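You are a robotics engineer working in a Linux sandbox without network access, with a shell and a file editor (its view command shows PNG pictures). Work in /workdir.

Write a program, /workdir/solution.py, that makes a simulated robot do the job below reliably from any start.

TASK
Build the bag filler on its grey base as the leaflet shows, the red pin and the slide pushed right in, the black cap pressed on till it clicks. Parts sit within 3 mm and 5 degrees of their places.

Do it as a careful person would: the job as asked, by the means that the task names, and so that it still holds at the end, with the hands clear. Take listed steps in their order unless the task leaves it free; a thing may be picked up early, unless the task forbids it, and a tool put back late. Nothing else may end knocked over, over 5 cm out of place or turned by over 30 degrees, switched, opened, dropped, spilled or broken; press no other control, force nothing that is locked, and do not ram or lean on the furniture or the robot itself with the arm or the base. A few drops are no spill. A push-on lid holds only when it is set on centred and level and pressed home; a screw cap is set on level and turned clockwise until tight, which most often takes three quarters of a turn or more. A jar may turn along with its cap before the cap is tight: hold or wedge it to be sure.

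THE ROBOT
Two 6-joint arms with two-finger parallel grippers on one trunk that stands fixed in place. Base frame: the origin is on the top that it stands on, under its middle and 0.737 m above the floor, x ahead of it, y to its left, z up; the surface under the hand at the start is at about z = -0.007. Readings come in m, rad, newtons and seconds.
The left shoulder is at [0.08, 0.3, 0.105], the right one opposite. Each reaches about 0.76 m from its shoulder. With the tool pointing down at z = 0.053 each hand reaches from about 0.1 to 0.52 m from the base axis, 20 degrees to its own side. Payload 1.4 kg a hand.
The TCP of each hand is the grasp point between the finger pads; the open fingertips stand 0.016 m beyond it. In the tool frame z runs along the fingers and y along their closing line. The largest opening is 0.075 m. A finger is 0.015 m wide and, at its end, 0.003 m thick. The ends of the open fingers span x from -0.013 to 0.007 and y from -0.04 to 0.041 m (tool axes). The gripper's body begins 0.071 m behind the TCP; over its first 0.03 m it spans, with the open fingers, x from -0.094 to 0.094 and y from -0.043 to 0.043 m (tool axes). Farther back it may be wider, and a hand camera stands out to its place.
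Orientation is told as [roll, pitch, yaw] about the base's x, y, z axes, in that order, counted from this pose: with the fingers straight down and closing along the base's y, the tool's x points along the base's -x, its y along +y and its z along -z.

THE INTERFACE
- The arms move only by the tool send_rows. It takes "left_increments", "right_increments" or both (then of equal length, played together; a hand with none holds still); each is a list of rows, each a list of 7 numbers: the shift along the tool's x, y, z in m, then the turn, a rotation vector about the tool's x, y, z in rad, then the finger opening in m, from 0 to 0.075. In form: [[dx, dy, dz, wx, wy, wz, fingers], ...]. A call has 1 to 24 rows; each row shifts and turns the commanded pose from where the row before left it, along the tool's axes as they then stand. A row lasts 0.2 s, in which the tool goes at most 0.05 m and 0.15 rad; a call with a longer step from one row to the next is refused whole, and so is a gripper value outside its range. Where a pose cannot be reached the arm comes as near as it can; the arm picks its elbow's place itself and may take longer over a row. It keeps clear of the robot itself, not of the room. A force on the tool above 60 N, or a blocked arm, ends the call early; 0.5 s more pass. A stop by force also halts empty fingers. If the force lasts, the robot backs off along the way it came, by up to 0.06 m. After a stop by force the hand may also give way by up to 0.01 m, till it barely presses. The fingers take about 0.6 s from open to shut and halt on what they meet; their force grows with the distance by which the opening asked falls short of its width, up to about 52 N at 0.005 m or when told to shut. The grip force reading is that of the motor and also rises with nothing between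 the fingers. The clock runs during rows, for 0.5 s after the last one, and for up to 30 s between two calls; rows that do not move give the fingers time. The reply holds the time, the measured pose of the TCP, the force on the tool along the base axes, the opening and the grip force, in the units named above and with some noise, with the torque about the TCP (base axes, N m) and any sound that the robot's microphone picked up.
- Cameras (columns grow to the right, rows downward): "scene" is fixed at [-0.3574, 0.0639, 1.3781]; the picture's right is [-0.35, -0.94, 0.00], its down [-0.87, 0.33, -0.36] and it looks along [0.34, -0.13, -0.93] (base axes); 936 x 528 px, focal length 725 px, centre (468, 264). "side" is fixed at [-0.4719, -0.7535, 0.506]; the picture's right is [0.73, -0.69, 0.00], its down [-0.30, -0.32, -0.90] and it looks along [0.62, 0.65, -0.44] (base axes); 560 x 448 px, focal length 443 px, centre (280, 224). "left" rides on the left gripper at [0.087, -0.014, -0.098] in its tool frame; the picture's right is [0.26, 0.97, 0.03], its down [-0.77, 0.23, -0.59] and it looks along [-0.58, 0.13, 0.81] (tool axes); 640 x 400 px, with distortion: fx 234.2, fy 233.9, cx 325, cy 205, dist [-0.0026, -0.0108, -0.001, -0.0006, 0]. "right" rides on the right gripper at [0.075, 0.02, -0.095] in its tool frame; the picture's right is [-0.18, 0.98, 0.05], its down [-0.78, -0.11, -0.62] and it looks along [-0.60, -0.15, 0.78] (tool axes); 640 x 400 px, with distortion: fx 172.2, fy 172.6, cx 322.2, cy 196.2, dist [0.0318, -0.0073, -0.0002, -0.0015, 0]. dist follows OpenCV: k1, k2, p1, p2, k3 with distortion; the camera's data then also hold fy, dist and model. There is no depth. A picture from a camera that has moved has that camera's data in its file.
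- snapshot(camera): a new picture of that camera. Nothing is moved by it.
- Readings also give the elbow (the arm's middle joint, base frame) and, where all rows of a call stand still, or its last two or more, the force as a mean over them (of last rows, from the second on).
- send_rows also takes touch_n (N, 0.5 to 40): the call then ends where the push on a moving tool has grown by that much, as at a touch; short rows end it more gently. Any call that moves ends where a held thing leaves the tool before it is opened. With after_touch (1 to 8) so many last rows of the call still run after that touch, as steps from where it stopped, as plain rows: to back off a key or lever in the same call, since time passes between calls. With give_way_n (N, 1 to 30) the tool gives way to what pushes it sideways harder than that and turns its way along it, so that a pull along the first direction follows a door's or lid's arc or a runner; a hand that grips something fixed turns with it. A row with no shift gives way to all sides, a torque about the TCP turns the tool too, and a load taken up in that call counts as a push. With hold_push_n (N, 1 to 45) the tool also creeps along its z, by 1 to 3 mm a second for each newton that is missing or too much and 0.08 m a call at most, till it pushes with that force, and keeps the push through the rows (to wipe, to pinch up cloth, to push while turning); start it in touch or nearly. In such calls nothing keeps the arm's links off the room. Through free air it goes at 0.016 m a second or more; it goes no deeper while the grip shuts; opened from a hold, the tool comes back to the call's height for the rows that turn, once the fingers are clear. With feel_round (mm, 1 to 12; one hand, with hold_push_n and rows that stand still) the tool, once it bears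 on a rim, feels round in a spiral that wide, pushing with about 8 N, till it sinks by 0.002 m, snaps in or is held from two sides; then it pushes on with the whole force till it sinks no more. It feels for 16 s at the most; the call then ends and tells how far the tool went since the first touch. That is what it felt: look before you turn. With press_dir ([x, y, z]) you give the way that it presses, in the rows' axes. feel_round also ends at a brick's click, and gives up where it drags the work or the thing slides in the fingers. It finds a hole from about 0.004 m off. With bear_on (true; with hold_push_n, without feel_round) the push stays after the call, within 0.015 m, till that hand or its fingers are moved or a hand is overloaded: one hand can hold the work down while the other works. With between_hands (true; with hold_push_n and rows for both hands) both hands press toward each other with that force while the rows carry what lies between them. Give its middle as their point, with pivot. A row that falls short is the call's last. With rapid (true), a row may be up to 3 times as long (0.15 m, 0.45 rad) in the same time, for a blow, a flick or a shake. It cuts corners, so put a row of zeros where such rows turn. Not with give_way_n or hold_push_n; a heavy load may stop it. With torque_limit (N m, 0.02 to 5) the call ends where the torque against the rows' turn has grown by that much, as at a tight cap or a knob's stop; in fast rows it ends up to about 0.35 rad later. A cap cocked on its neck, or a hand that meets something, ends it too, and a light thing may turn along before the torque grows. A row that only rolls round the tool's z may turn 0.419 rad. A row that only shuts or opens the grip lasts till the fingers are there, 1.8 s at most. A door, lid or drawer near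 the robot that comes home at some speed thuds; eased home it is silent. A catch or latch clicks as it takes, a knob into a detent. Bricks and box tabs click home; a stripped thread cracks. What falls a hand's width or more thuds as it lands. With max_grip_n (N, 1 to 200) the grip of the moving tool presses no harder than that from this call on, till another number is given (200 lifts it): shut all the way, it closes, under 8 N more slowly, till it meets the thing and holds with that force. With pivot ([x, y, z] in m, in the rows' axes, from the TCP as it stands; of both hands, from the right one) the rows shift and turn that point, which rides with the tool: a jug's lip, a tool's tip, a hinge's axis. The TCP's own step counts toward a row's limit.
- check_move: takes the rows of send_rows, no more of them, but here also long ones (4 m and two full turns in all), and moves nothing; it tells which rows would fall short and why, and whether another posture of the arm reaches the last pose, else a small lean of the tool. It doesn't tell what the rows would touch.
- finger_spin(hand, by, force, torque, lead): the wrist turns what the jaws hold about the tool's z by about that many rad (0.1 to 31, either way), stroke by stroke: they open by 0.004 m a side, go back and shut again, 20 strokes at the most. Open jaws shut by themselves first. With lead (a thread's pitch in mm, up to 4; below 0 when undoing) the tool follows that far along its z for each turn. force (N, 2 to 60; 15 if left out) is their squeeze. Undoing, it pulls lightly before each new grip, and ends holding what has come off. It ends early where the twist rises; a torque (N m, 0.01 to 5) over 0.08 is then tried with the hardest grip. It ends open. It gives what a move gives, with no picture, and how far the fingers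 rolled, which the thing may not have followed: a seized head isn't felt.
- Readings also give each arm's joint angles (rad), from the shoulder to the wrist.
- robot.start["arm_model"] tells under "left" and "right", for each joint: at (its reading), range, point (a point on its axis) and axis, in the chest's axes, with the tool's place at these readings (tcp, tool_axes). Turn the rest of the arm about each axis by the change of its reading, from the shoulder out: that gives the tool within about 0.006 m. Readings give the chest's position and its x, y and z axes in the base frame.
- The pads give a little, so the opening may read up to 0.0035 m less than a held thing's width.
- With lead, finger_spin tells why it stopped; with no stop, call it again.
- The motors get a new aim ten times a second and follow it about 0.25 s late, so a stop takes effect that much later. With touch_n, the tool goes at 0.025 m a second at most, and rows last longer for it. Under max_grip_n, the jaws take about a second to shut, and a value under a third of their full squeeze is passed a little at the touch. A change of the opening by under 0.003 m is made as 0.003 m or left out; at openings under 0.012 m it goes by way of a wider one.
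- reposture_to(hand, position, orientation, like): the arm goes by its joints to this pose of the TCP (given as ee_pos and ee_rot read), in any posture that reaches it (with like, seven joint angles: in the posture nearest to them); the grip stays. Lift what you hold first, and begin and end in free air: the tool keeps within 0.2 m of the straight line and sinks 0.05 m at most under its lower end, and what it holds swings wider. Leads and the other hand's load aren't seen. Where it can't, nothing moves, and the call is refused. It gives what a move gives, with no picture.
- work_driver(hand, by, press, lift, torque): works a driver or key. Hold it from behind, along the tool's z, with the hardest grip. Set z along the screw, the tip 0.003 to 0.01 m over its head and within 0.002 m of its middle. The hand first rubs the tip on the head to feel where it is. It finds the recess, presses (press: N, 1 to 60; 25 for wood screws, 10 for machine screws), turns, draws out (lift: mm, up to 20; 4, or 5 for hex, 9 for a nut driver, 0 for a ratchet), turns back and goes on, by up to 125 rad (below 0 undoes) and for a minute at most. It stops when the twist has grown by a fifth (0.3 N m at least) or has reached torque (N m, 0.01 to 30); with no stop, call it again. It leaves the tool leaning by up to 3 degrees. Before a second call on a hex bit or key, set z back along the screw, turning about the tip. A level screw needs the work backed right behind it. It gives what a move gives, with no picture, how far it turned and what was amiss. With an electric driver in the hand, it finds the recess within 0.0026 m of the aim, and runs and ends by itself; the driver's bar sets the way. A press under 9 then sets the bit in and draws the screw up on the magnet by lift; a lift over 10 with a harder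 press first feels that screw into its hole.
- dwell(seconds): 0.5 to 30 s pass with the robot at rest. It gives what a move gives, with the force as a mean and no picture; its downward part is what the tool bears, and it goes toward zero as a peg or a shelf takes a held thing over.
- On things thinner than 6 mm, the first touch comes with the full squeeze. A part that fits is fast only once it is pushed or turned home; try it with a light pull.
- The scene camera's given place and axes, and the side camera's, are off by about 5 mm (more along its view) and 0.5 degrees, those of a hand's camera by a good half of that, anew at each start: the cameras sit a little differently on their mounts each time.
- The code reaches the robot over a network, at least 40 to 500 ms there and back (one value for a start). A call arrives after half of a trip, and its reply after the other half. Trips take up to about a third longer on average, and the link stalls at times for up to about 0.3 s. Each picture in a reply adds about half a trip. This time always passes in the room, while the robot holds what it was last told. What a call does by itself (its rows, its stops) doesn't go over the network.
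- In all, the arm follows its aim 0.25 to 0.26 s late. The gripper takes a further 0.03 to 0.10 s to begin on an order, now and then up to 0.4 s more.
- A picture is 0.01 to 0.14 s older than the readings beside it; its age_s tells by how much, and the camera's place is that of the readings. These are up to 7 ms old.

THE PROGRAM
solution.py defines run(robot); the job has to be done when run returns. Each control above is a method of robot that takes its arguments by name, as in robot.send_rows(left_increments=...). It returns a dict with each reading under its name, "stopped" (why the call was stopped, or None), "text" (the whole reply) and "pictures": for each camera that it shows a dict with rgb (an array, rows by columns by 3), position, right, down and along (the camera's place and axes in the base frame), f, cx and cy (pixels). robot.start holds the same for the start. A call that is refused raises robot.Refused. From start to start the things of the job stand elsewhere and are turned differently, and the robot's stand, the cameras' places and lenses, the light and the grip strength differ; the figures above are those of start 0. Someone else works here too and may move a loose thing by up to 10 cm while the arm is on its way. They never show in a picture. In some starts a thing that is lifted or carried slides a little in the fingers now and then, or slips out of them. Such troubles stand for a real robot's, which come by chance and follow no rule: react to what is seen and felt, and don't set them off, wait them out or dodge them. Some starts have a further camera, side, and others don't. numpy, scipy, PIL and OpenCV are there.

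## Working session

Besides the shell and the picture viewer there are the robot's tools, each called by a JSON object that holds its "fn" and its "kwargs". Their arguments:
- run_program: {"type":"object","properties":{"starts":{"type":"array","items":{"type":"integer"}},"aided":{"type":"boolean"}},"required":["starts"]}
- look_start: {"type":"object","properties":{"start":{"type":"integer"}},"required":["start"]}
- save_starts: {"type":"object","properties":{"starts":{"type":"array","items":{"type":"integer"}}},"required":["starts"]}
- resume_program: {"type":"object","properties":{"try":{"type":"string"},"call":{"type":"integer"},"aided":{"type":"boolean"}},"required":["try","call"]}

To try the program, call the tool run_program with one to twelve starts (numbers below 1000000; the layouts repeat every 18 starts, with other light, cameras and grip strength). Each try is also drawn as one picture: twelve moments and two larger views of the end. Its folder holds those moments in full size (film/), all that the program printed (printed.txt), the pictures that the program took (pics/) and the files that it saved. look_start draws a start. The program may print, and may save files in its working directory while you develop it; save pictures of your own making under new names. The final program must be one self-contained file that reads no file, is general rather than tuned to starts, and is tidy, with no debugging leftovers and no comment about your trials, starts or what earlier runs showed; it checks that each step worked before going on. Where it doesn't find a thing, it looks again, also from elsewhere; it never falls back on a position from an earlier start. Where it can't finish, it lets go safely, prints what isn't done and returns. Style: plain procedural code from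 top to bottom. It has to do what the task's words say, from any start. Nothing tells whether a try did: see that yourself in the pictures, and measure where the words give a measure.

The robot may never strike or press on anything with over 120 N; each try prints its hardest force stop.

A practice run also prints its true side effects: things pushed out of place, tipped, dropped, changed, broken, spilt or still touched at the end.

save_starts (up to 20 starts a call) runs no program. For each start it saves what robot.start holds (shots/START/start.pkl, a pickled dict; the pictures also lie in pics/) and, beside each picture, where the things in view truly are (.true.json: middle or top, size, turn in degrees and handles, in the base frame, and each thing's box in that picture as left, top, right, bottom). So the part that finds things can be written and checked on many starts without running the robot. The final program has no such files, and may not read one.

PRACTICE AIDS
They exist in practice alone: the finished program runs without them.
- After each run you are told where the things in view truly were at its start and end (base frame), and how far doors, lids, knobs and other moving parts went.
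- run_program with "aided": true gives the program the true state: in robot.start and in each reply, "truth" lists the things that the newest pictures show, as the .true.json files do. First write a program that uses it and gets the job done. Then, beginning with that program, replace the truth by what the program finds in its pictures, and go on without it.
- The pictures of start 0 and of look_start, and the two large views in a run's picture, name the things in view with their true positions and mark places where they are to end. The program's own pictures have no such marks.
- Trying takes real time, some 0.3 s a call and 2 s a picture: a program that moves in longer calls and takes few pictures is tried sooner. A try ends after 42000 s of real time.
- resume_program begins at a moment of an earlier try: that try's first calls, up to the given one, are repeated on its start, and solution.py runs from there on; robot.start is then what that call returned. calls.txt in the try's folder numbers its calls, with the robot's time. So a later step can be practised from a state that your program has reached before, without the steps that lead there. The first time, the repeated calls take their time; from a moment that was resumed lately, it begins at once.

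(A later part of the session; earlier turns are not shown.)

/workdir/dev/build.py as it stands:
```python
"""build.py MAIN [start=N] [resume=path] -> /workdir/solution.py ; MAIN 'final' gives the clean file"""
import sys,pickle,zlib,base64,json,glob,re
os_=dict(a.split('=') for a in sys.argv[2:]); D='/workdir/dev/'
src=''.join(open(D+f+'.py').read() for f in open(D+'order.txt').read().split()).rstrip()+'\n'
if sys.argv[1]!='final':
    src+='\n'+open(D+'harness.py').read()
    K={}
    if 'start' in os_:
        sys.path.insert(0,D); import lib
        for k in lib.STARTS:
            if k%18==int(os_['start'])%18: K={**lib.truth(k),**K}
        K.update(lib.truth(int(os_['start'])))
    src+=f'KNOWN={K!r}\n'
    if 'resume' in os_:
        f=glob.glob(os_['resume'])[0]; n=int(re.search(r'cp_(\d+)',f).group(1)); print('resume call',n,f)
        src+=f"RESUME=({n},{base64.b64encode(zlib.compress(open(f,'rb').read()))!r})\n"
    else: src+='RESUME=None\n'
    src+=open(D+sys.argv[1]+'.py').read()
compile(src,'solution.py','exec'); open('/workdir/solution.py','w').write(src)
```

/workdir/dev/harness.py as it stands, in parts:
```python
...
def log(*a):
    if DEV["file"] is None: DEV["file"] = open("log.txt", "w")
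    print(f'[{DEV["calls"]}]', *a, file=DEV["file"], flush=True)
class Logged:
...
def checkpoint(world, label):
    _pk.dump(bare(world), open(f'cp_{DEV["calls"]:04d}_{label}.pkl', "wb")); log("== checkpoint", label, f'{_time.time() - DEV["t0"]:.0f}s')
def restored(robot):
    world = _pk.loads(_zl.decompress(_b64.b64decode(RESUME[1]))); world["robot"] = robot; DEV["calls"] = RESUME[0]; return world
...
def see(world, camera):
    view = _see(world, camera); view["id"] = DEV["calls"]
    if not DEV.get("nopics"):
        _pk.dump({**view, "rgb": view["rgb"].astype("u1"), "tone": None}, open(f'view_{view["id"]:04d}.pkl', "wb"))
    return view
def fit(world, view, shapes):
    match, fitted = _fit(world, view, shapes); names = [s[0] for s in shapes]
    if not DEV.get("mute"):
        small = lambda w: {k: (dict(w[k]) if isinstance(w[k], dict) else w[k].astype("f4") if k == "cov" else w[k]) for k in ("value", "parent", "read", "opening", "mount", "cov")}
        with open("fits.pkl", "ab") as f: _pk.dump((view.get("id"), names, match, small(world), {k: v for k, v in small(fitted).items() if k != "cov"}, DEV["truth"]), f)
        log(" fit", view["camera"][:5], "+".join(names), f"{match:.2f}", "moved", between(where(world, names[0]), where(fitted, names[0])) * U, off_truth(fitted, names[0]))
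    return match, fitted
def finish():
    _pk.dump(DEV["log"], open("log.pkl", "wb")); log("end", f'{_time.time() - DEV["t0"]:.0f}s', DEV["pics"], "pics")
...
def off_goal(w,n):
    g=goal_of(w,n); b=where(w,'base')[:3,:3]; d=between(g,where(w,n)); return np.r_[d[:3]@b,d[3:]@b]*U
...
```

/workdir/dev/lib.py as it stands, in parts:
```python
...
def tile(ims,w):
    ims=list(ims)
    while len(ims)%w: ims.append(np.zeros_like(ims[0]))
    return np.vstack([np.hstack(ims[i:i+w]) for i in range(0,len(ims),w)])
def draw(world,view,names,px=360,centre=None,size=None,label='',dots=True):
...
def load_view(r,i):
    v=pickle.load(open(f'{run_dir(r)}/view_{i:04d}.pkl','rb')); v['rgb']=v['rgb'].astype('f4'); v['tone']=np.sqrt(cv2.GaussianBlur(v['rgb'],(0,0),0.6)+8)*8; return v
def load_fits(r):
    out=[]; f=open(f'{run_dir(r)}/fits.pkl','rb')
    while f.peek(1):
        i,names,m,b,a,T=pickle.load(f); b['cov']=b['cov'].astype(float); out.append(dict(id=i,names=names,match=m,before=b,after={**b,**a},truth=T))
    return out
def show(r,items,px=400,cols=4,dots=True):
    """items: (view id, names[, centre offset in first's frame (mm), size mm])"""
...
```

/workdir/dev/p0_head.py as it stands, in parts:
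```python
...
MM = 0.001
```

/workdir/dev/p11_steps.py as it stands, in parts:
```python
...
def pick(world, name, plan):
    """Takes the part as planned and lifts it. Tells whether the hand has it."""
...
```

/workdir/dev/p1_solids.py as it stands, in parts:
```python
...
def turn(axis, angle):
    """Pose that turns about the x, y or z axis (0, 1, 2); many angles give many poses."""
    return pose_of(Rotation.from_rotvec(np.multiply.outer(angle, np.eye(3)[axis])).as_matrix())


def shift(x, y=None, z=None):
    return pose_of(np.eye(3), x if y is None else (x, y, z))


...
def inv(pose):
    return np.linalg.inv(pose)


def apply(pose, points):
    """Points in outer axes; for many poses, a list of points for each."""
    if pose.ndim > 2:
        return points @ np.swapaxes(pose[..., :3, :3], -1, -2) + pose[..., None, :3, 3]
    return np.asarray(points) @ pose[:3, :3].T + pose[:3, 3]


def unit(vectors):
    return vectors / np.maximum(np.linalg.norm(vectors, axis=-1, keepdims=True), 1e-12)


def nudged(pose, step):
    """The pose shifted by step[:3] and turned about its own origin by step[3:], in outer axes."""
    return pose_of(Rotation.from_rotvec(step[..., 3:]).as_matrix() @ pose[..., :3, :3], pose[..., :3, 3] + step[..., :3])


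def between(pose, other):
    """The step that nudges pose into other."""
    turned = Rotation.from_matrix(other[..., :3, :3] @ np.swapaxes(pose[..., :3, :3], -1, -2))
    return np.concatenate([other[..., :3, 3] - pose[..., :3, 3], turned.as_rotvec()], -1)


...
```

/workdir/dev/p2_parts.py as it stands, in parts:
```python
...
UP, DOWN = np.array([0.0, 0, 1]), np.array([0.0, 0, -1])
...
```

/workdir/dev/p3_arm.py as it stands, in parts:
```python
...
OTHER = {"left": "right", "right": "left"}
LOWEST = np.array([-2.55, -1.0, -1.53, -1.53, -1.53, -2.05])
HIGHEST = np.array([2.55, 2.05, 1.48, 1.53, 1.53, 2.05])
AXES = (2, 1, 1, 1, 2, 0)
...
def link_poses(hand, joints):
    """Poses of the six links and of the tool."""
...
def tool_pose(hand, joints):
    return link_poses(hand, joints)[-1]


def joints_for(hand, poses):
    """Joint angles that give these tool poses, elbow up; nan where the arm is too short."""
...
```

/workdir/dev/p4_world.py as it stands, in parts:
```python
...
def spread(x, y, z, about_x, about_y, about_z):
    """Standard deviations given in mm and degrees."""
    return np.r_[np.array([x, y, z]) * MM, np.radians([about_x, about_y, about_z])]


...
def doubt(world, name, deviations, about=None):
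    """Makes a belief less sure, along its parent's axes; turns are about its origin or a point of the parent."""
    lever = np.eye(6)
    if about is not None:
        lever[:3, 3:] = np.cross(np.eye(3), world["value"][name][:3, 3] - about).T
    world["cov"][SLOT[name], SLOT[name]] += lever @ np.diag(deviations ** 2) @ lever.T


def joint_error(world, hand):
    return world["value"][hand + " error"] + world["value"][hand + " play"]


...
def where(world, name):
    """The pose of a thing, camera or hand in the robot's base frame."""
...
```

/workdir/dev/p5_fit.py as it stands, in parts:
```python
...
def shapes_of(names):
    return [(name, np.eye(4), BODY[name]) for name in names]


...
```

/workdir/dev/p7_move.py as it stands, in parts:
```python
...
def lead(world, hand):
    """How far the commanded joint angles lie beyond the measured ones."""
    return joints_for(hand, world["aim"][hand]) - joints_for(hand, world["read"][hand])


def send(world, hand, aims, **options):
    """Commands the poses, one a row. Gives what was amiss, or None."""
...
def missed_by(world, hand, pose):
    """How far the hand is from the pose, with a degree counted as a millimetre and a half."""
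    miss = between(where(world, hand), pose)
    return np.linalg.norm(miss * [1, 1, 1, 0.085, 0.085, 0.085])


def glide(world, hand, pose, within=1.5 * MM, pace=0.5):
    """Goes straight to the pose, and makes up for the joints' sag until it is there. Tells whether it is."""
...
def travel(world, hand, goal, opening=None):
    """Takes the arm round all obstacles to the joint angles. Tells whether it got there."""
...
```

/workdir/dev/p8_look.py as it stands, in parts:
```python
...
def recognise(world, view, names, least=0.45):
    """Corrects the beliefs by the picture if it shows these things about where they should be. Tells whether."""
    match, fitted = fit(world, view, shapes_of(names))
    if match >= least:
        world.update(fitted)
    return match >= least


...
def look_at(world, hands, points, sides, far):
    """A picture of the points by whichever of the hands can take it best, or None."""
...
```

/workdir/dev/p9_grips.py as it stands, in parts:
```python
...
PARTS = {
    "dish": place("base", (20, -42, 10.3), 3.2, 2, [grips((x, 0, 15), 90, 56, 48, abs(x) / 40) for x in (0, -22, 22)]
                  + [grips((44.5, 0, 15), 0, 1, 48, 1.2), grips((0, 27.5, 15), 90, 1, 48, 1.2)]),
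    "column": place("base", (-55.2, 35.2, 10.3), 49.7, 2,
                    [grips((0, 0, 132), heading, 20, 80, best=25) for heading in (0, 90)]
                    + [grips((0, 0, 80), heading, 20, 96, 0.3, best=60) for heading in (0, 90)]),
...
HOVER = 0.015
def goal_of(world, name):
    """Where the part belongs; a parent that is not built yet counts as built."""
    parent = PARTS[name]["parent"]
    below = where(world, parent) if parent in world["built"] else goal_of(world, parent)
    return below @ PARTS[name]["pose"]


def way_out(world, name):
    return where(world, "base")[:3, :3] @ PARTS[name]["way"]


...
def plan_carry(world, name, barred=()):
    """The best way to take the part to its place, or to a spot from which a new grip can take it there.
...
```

View /workdir/v/a.png

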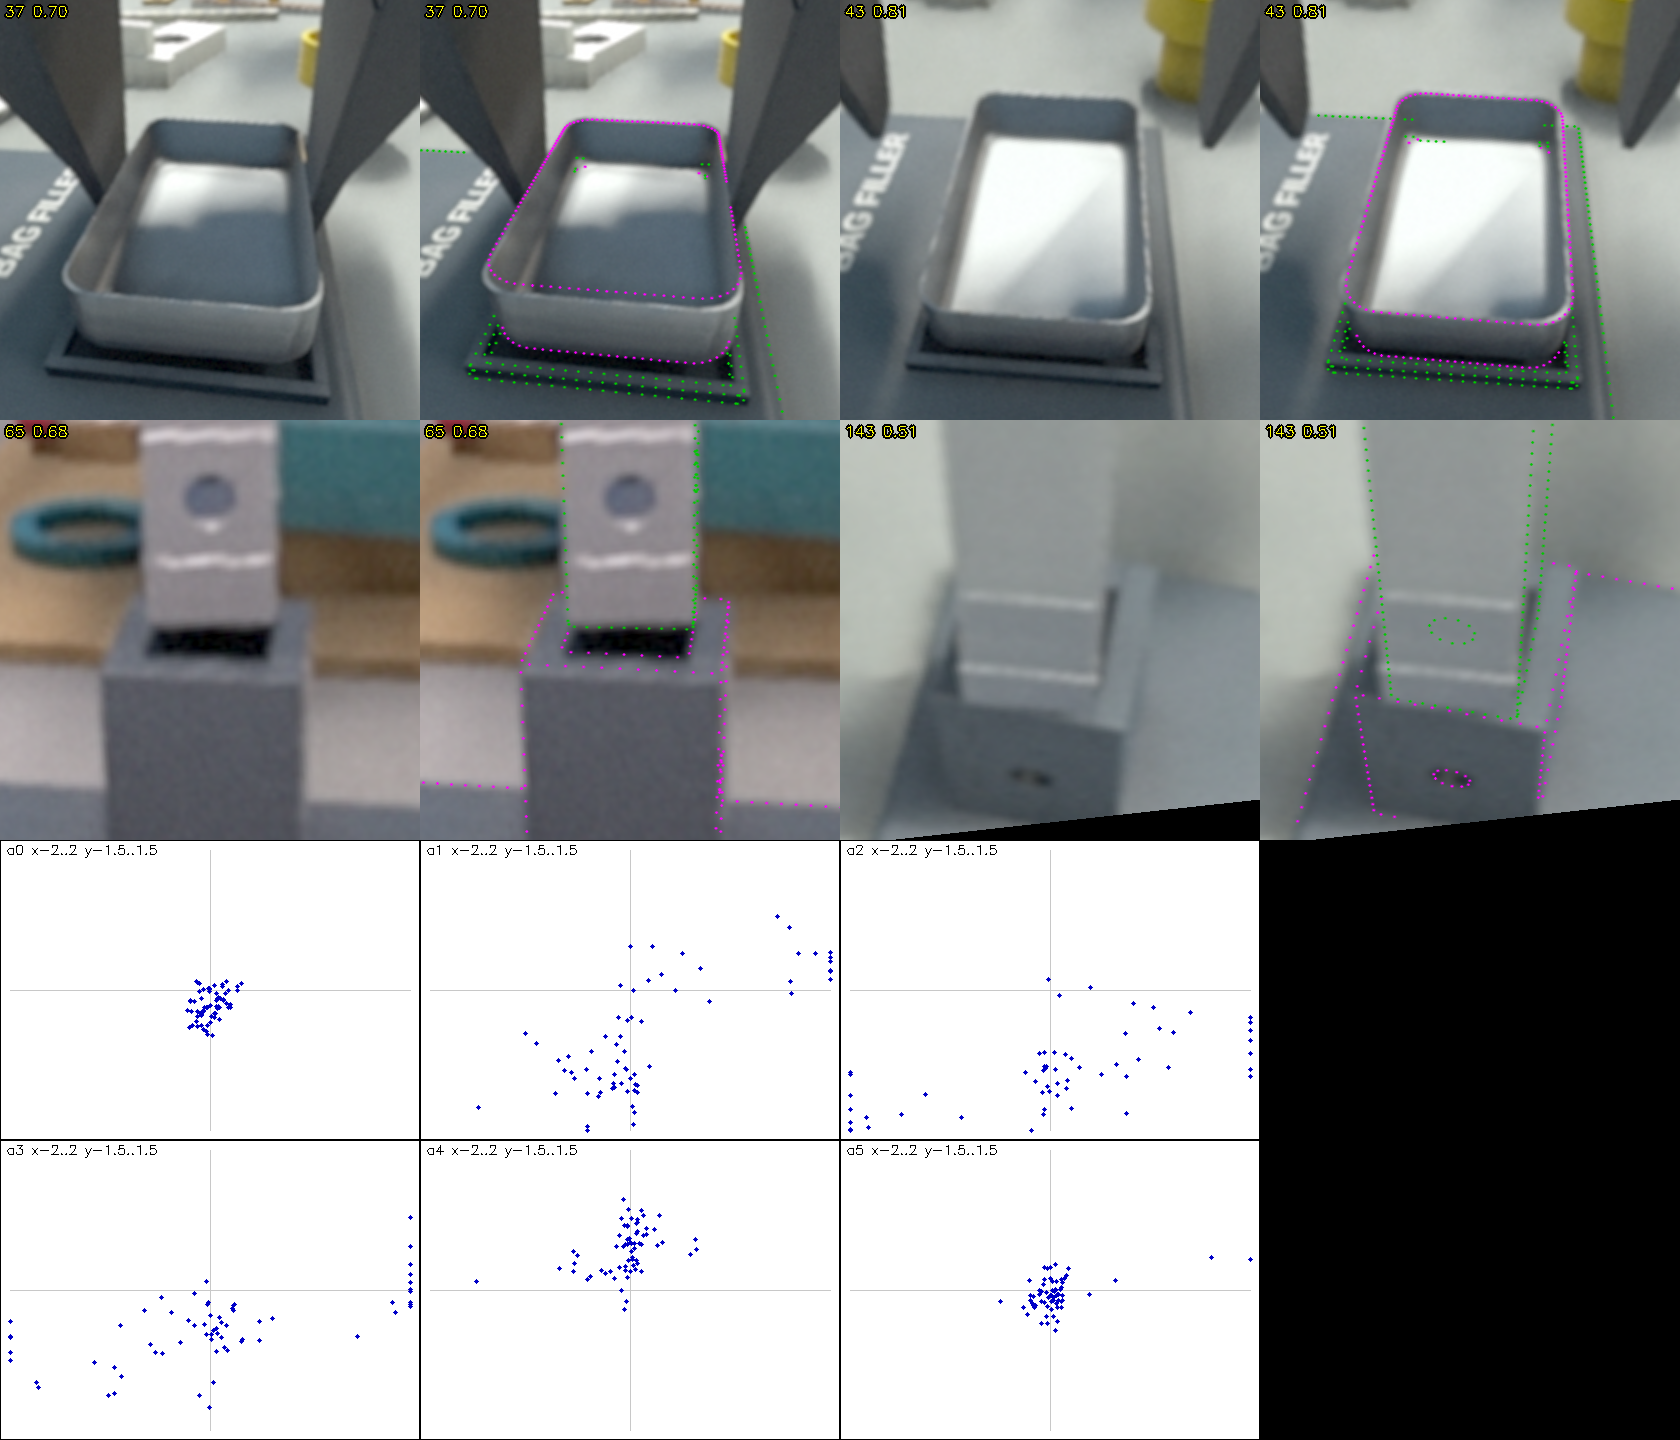

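```bash
cd /workdir/dev; cat >> p7_move.py <<'E'
STIFFNESS = np.array([80.0, 80, 80, 10, 10, 10])
SHAKE = np.radians([0.4, 0.8, -0.8, 0.8, -0.5, 0.5])


def exert(world, hand, poses, ahead, forces=np.zeros(3), point=np.zeros(3), shake=0.0):
    """Commands true tool poses, one a row, with the lead that makes a point of the tool press with the forces.

    A shake, given row by row, keeps the joints from sticking."""
    joints = joints_for(hand, poses)
    if np.isnan(joints).any():
        return "out of reach"
    links, points = link_poses(hand, joints), apply(poses, point[None])[:, 0]
    torques = np.stack([(np.cross(p[:, :3, axis], points - p[:, :3, 3]) * forces).sum(1) for p, axis in zip(links, AXES)], 1)
    shakes = (shake * (-1.0) ** np.arange(len(poses)))[:, None] * SHAKE
    commands = joints - joint_error(world, hand) + ahead + torques / STIFFNESS + shakes
    return send(world, hand, tool_pose(hand, np.clip(commands, LOWEST, HIGHEST)))


E
cat > m3.py <<'E'
def tool_for(w,n,gap,off=(0,0,0)):
    return shift(way_out(w,n)*gap+where(w,'base')[:3,:3]@off)@goal_of(w,n)@inv(w['value'][n])
def fetch(w,n):
    p=plan_carry(w,n); h=p['hand']; log(n,h,p['direct'],p['cost'],pick(w,n,p),w['opening'])
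    S=inv(goal_of(w,n)[:3,:3])@p['end'][:3,:3]; k=np.round(np.arctan2(S[1,0],S[0,0])/(np.pi/2)); w['value'][n]=w['value'][n]@turn(2,-k*np.pi/2)
    travel(w,h,joints_for(h,tool_for(w,n,PARTS[n]['depth']+HOVER))); glide(w,h,tool_for(w,n,PARTS[n]['depth']+HOVER))
    doubt(w,n,spread(1,.1,1,.5,2,.5),np.array([0,0,.008]))
    v=see(w,h); recognise(w,v,w['built']); recognise(w,v,[n]); log('off',off_goal(w,n)); return h,p
def steady(w,h,T,ahead):
    for k in range(3):
        exert(w,h,np.array([T]*8),ahead,shake=np.array([1,1,.8,.6,.45,.3,.15,0])); ahead=lead(w,h)
        if missed_by(w,h,T)<0.001: break
    return ahead
def run(robot):
    w=restored(Logged(robot)); n='column'; h,p=fetch(w,n); D=PARTS[n]['depth']
    glide(w,h,tool_for(w,n,D+0.008),0.002); v=see(w,h); recognise(w,v,w['built']); recognise(w,v,[n]); log('off',off_goal(w,n))
    mouth=apply(goal_of(w,n),[[0,0,D+.02],[0,0,D-.01]]); e=where(w,h+' camera')[:3,3]-mouth[0]; side=unit(np.cross(e,UP))
    v=look_at(w,[OTHER[h]],mouth,[side+UP*.4,-side+UP*.4],0.15); recognise(w,v,w['built']); recognise(w,v,[n]); log('off',off_goal(w,n))
    checkpoint(w,'near')
    T=tool_for(w,n,D+0.025); rng=np.random.default_rng(0); glide(w,h,T,0.003)
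    for name,sh in [('none',[0]*8),('1',[1,1,.8,.6,.45,.3,.15,0]),('1.6',[1.6,1.3,1.1,.9,.7,.5,.3,0]),('long',list(np.linspace(1.5,.2,15))+[0]),('slow',[1,-1,-.75,.75,.55,-.55,-.4,.4,.25,-.25,0])]:
        E=[];Ls=[]
        for k in range(6):
            far=nudged(T,rng.normal(0,1,6)*spread(4,4,4,1.2,1.2,1.2)); far=nudged(T,between(T,far)*(-1)**k)
            exert(w,h,np.array([far]*3+[T]*(len(sh)+1)),np.zeros(6),shake=np.r_[0,0,0,0,sh]); E.append(off_goal(w,n)); Ls.append(np.degrees(lead(w,h)))
        log(name,'sd',np.std(E,0)*10,'lead mean',np.mean(Ls,0),'sd',np.std(Ls,0)*10)
    ahead=np.radians(np.mean(Ls,0)); way=UP; B=where(w,'base')[:3,:3]
    for k in range(8):
        side=B@unit(np.array([(1,1,0),(-1,1,0),(1,-1,0),(-1,-1,0)][k%4],float)); err=B@np.r_[rng.uniform(-1,1,2),0]*MM
        M=shift(way*D+err)@goal_of(w,n); held=inv(w['value'][n]); pt=w['value'][n][:3,3]
        def at(up,aside,tilt): return nudged(M,np.r_[way*up*MM+side*aside*MM,np.cross(way,side)*np.radians(tilt)])@held
        glide(w,h,at(7,-2.5,6),0.003); exert(w,h,np.array([at(5,-2.5,6)]*8),ahead,shake=np.array([1,1,.8,.6,.45,.3,.15,0])); log(k,'side',side@B,'err',err@B*1e3,'hover',off_goal(w,n))
        exert(w,h,np.array([at(z,-2.5,6) for z in np.linspace(4,-4,7)]),ahead,shake=0.8); log('   touch',off_goal(w,n))
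        F=-way*2+side*1.2; r=np.linspace(0,1,8)
        exert(w,h,np.array([at(-4+2*s,-2.5+4*s,6) for s in r]),ahead,F*r[:,None],pt,shake=0.8); log('   drag ',off_goal(w,n))
        r=np.linspace(0,1,12)
        exert(w,h,np.array([at(-2-3*s,1.5-s,6-7*s) for s in r]),ahead,F,pt,shake=0.8); log('   erect',off_goal(w,n))
        exert(w,h,np.array([at(-5-10*s,0,0) for s in r]),ahead,F*(1-r[:,None]),pt,shake=0.8); log('   push ',off_goal(w,n),w['reply'][h+'_wrist_force'])
        now=where(w,h); exert(w,h,np.array([shift(way*s*0.03)@now for s in r]),ahead,shake=0.5)
        if k%2: doubt(w,n,spread(.5,.1,.5,.3,1.5,.3),np.array([0,0,.008])); glide(w,h,tool_for(w,n,D+0.008),0.003); v=see(w,h); recognise(w,v,w['built']); recognise(w,v,[n])
    finish()
E
python3 build.py m3 start=3 resume='../runs/011*/cp_*dish.pkl'
```

```text
resume call 43 ../runs/011_start3/cp_0043_dish.pkl
```

{"fn": "resume_program", "kwargs": {"try": "011_start3", "call": 43, "aided": true}}

```text
start 3: the program ran to its end; ended at 365 s after 124 calls; force stops 0; side effects: filler column is still touched; picture: runs/012_start3/film.png
truly, at the start (base frame, m): filler base middle [0.336, 0.051, 0.026], turned -99.0 degrees; spill dish middle [0.475, 0.08, 0.006], turned 85.0 degrees; filler column middle [0.385, 0.192, 0.08], turned -10.0 degrees; red locking pin middle [0.343, 0.396, 0.02], turned -99.0 degrees; filler head middle [0.404, 0.304, 0.036], turned -107.0 degrees; bag spout middle [0.215, -0.066, 0.023], turned -173.0 degrees; portion slide middle [0.31, -0.226, 0.017], turned 154.0 degrees; slide cover middle [0.109, 0.057, 0.007], turned -90.0 degrees; cracker hopper middle [0.543, -0.255, 0.038], turned 113.0 degrees; hopper lid middle [0.452, -0.117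, 0.01], turned -101.0 degrees; column cap middle [0.261, 0.393, 0.003], turned -97.0 degrees; filler parts board middle [0.43, 0.312, 0.011], turned -99.0 degrees; insulating bar middle [0.288, -0.4, 0.002], turned 5.0 degrees; black arm grip middle [0.443, -0.461, 0.004], turned -127.0 degrees; jaw cover middle [0.192, -0.468, 0.001], turned -21.0 degrees; brass terminal nut middle [0.243, -0.569, 0.002], turned -61.0 degrees
truly, at the end (base frame, m): filler base middle [0.336, 0.051, 0.026], turned -99.0 degrees; spill dish middle [0.296, 0.033, 0.022], turned 81.0 degrees; filler column middle [0.378, 0.097, 0.149], turned -9.0 degrees; red locking pin middle [0.343, 0.396, 0.02], turned -99.0 degrees; filler head middle [0.404, 0.304, 0.036], turned -107.0 degrees; bag spout middle [0.215, -0.066, 0.023], turned -173.0 degrees; portion slide middle [0.31, -0.226, 0.017], turned 154.0 degrees; slide cover middle [0.109, 0.057, 0.007], turned -90.0 degrees; cracker hopper middle [0.543, -0.255, 0.038], turned 113.0 degrees; hopper lid middle [0.452, -0.117, 0.01], turned -101.0 degrees; column cap middle [0.261, 0.393, 0.003], turned -97.0 degrees; filler leaflet middle [0.646, 0.041, 0.128], turned -98.0 degrees; filler parts board middle [0.43, 0.312, 0.011], turned -99.0 degrees
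```

```bash
cd /workdir; d=$(ls -d runs/* | tail -1); cat $d/log.txt | cut -c1-200
```

```text
[46]  fit left  column 0.71 moved [11.6  0.9 -0.4  0.1 -0.   1.4] column err [ 4.5  0.  -0.1] yaw 1.1 tilt 0.1/0
[48]  fit left  column 0.69 moved [ 0.2 -0.   0.   0.  -0.   0.3] column err [ 4.7 -0.  -0. ] yaw 1.4 tilt 0.2/0
[55]  fit left  column 0.73 moved [-0.3 -0.8 -0.1 -0.4  0.1  0.8] column err [ 4.3 -0.3  0.4] yaw 0.1 tilt 1.2/1
[55] column left False 2.0205402031095048 True {'left': 0.0198, 'right': 0.075}
[58]  fit left  base+dish 0.73 moved [ 0.1  0.1 -0.8 -0.  -0.   0.2] base err [ 3.4 -1.4 -0.4] yaw -0.2 tilt 0.1/0
[58]  fit left  column 0.74 moved [-0.2  0.4 -0.7  0.2  0.3  0.3] column err [ 4.9 -0.8 -0.8] yaw 1.1 tilt 0.6/0
[58] off [ 0.5  1.2 64.4 -0.5  0.4  0.4]
[62]  fit left  base+dish 0.71 moved [-0.   0.  -0.4 -0.  -0.   0.1] base err [ 3.4 -1.4 -0.8] yaw -0.2 tilt 0.1/0
[62]  fit left  column 0.72 moved [-0.  -0.  -0.1 -0.   0.1  0.1] column err [ 5.1 -0.8 -1.9] yaw 0.7 tilt 0.1/0
[62] off [-0.4 -0.9 58.7  0.1  0.  -0.1]
[64]  fit right base+dish 0.67 moved [ 0.   0.3 -0.1  0.  -0.  -0.2] base err [ 3.4 -1.  -0.9] yaw -0.4 tilt 0.1/0
[64]  fit right column 0.55 moved [-1.6 -0.5  1.7 -0.  -0.3 -0.6] column err [ 3.3 -1.1 -0.5] yaw -0.1 tilt 0.4/0
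[64] off [-0.3 -1.7 60.1  0.5  0.2 -0.4]
[64] == checkpoint near 42s
[71] none sd [10.5  6.2 11.7  2.4  1.8  1. ] lead mean [-0.1 -0.1 -1.2 -0.2  0.4 -0. ] sd [1.8 4.7 5.5 3.  1.4 1.1]
[77] 1 sd [ 6.3  8.5 13.9  1.7  1.6  0.9] lead mean [ 0.  -0.3 -1.3 -0.2  0.2  0.1] sd [0.9 2.1 1.4 1.8 1.  0.6]
[83] 1.6 sd [3.2 2.1 4.4 0.7 0.5 0.5] lead mean [ 0.  -0.4 -1.1 -0.2  0.2 -0. ] sd [0.9 1.3 2.3 1.5 0.7 0.5]
[89] long sd [4.1 8.8 5.1 1.  0.7 1.1] lead mean [ 0.1 -0.4 -1.4  0.   0.3 -0. ] sd [0.5 0.9 2.  0.9 0.5 1.1]
[95] slow sd [6.3 9.7 3.2 1.2 0.9 0.9] lead mean [ 0.1 -0.5 -1.3 -0.1  0.2 -0. ] sd [1.  1.  1.7 1.9 0.7 1.4]
[98] 0 side [ 0.7  0.7 -0. ] err [0.3 0.4 0. ] hover [ 0.1 -0.8 53.6 -4.3  4.1  0.3]
[99]    touch [ 0.1  3.  50.8 -3.2  3.8 -0. ]
[100]    drag  [14.9 13.7 50.3 -1.8  2.2  0.2]
[101]    erect [14.1 15.2 50.7  3.3 -2.4  0.1]
[102]    push  [ 9.8 10.5 50.2  2.9 -1.6  0. ] [2.2, -2.2, 3.4]
[105] 1 side [-0.7  0.7  0. ] err [-0.7 -0.2 -0. ] hover [ 0.3 -2.6 55.3 -4.1 -4.   0.1]
[106]    touch [ 0.7  0.6 49.7 -3.8 -4.4 -0.3]
[107]    drag  [-4.7  1.8 47.6 -3.7 -3.5  0.3]
[108]    erect [-3.5  1.8 40.2  0.8  1.4  0.3]
[109]    push  [-1.7  0.8 35.2  0.3  0.4  0.2] [4.2, -2.2, 0.6]
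[112]  fit left  base+dish 0.68 moved [-0.2 -0.  -0.2 -0.  -0.   0. ] base err [ 2.2 -1.3 -0.8] yaw -0.6 tilt 0.2/0
[112]  fit left  column 0.66 moved [-5.2  0.1  0.2  0.1  2.4  0. ] column err [ 2.1 -1.1 -0.9] yaw 0.1 tilt 2.5/0
[115] 2 side [ 0.7 -0.7 -0. ] err [ 0.8  0.1 -0. ] hover [ 0.1 -0.6 53.4  3.9  4.2 -0.2]
[116]    touch [-0.3  0.9 49.6  4.3  4.1 -0.1]
[117]    drag  [ 2.4 -5.7 47.4  3.8  4.2 -0.1]
[118]    erect [ 2.  -5.9 41.1 -1.2 -0.3  0.2]
[119]    push  [ 1.  -3.9 35.  -0.4  0.2  0.4] [5.5, -2.8, 1.6]
[122] 3 side [-0.7 -0.7  0. ] err [ 0.2 -0.6  0. ] hover [ 0.5 -3.5 53.4  3.5 -3.7 -0.1]
[123]    touch [ 1.8  0.5 49.8  4.3 -4.2 -0.1]
[124]    drag  [-1.9 -3.9 44.9  3.9 -3.8  0.2]
[125]    erect [-1.4 -5.  41.6 -0.8  0.9  0.3]
[126]    push  [-0.3 -3.4 36.8  0.1  0.   0.4] [1.3, 0.2, -1.6]
[130]  fit left  base+dish 0.66 moved [-0.2 -0.  -0.1 -0.   0.   0. ] base err [ 2.1 -1.3 -0.9] yaw -0.6 tilt 0.2/0
[130]  fit left  column 0.62 moved [ 3.8  0.1 -1.3  0.  -1.8 -0.2] column err [ 4.  -1.4 -0.3] yaw -0.1 tilt 1.5/2
[132] 4 side [ 0.7  0.7 -0. ] err [0.1 0.  0. ] hover [-0.  -2.3 54.7 -4.3  4.1 -0. ]
[133]    touch [ 1.7  2.8 50.9 -3.2  3.6 -0.1]
[134]    drag  [15.4 14.3 50.7 -1.8  2.1  0.3]
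[135]    erect [14.  15.2 51.2  3.4 -2.4 -0.1]
[136]    push  [10.1 11.5 50.7  3.4 -1.8 -0.1] [2.9, -0.8, 3.5]
[140] 5 side [-0.7  0.7  0. ] err [-0.8  1.  -0. ] hover [ 0.4 -1.2 54.1 -4.2 -4.   0.2]
[141]    touch [-1.7  0.  46.1 -4.2 -3.9 -0. ]
[142]    drag  [-3.1  0.9 45.7 -4.2 -3.7  0.1]
[143]    erect [-1.8  0.7 40.2  0.5  1.2  0.2]
[144]    push  [-1.  -0.  35.   0.   0.2  0.1] [1.4, -1.3, -0.5]
[148]  fit left  base+dish 0.68 moved [-0.   0.  -0.1  0.  -0.   0. ] base err [ 2.  -1.3 -1. ] yaw -0.6 tilt 0.2/0
[148]  fit left  column 0.64 moved [-0.   0.   0.1  0.  -0.1 -0.1] column err [ 2.7 -1.1 -0.3] yaw -0.7 tilt 0.3/0
[151] 6 side [ 0.7 -0.7 -0. ] err [ 0.1 -1.  -0. ] hover [ 0.3 -1.  54.2  4.   4.1 -0. ]
[152]    touch [-1.4  1.1 46.8  4.3  4.2  0. ]
[153]    drag  [ 1.6 -1.  46.1  4.4  4.3  0.1]
[154]    erect [ 1.  -0.9 43.2 -0.3 -0.3 -0. ]
[155]    push  [ 0.2 -0.4 35.9  0.3  0.3  0.1] [3.1, -1.5, -1.4]
[159] 7 side [-0.7 -0.7  0. ] err [0.5 1.  0. ] hover [ 0.2 -1.2 54.3  3.8 -3.8 -0. ]
[160]    touch [ 1.5  1.2 50.1  4.2 -4.3 -0.1]
[161]    drag  [-1.9  0.1 45.2  4.3 -3.7 -0.1]
[162]    erect [-1.8 -0.6 43.4 -0.4  1.1 -0.1]
[163]    push  [-0.7  0.2 34.4  0.   0.5  0.2] [1.5, -0.3, -2.8]
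[167]  fit left  base+dish 0.66 moved [-0.1  0.  -0.1  0.  -0.   0. ] base err [ 2.  -1.3 -1. ] yaw -0.6 tilt 0.2/0
[167]  fit left  column 0.64 moved [-0.  -0.  -0.1 -0.  -0.  -0.1] column err [ 3.5 -1.5 -0.5] yaw -0.9 tilt 0.6/0
[167] end 272s 10 pics
```

```bash
cd /workdir/dev
cat > t.py <<'E'
from lib import *
F=load_fits('011'); ims=[]
for i in (19,21,28,43):
    f=[f for f in F if f['id']==i and f['names']==['dish']][-1]; v=load_view('011',i); w=f['before']; w['cov']=(w['cov']+w['cov'].T)/2
    ims.append(draw(f['after'],v,['dish'],440,label=f"{i} {f['match']:.2f}"))
    doubt(w,'dish',spread(2,2,2,3,3,2)); m,g=fit(w,v,shapes_of(['dish'])); print(i,m,between(where(f['after'],'dish'),where(g,'dish'))*U)
    ims.append(draw(g,v,['dish'],440,label=f"{i} {m:.2f}"))
cv2.imwrite('/workdir/v/a.png',tile(ims,4))
E
python3 t.py
```

```text
19 0.7322455148477492 [-1.26 -1.58 -2.3  -0.46  2.04 -0.05]
21 0.7677562365414667 [ 0.89 -0.56  0.14 -0.28 -0.84  0.09]
28 0.7132891591362334 [-0.05  0.13  0.33  0.03 -0.07 -0.07]
43 0.8146354739415934 [-0.03 -0.03  0.11 -0.11 -0.19 -0.04]
```

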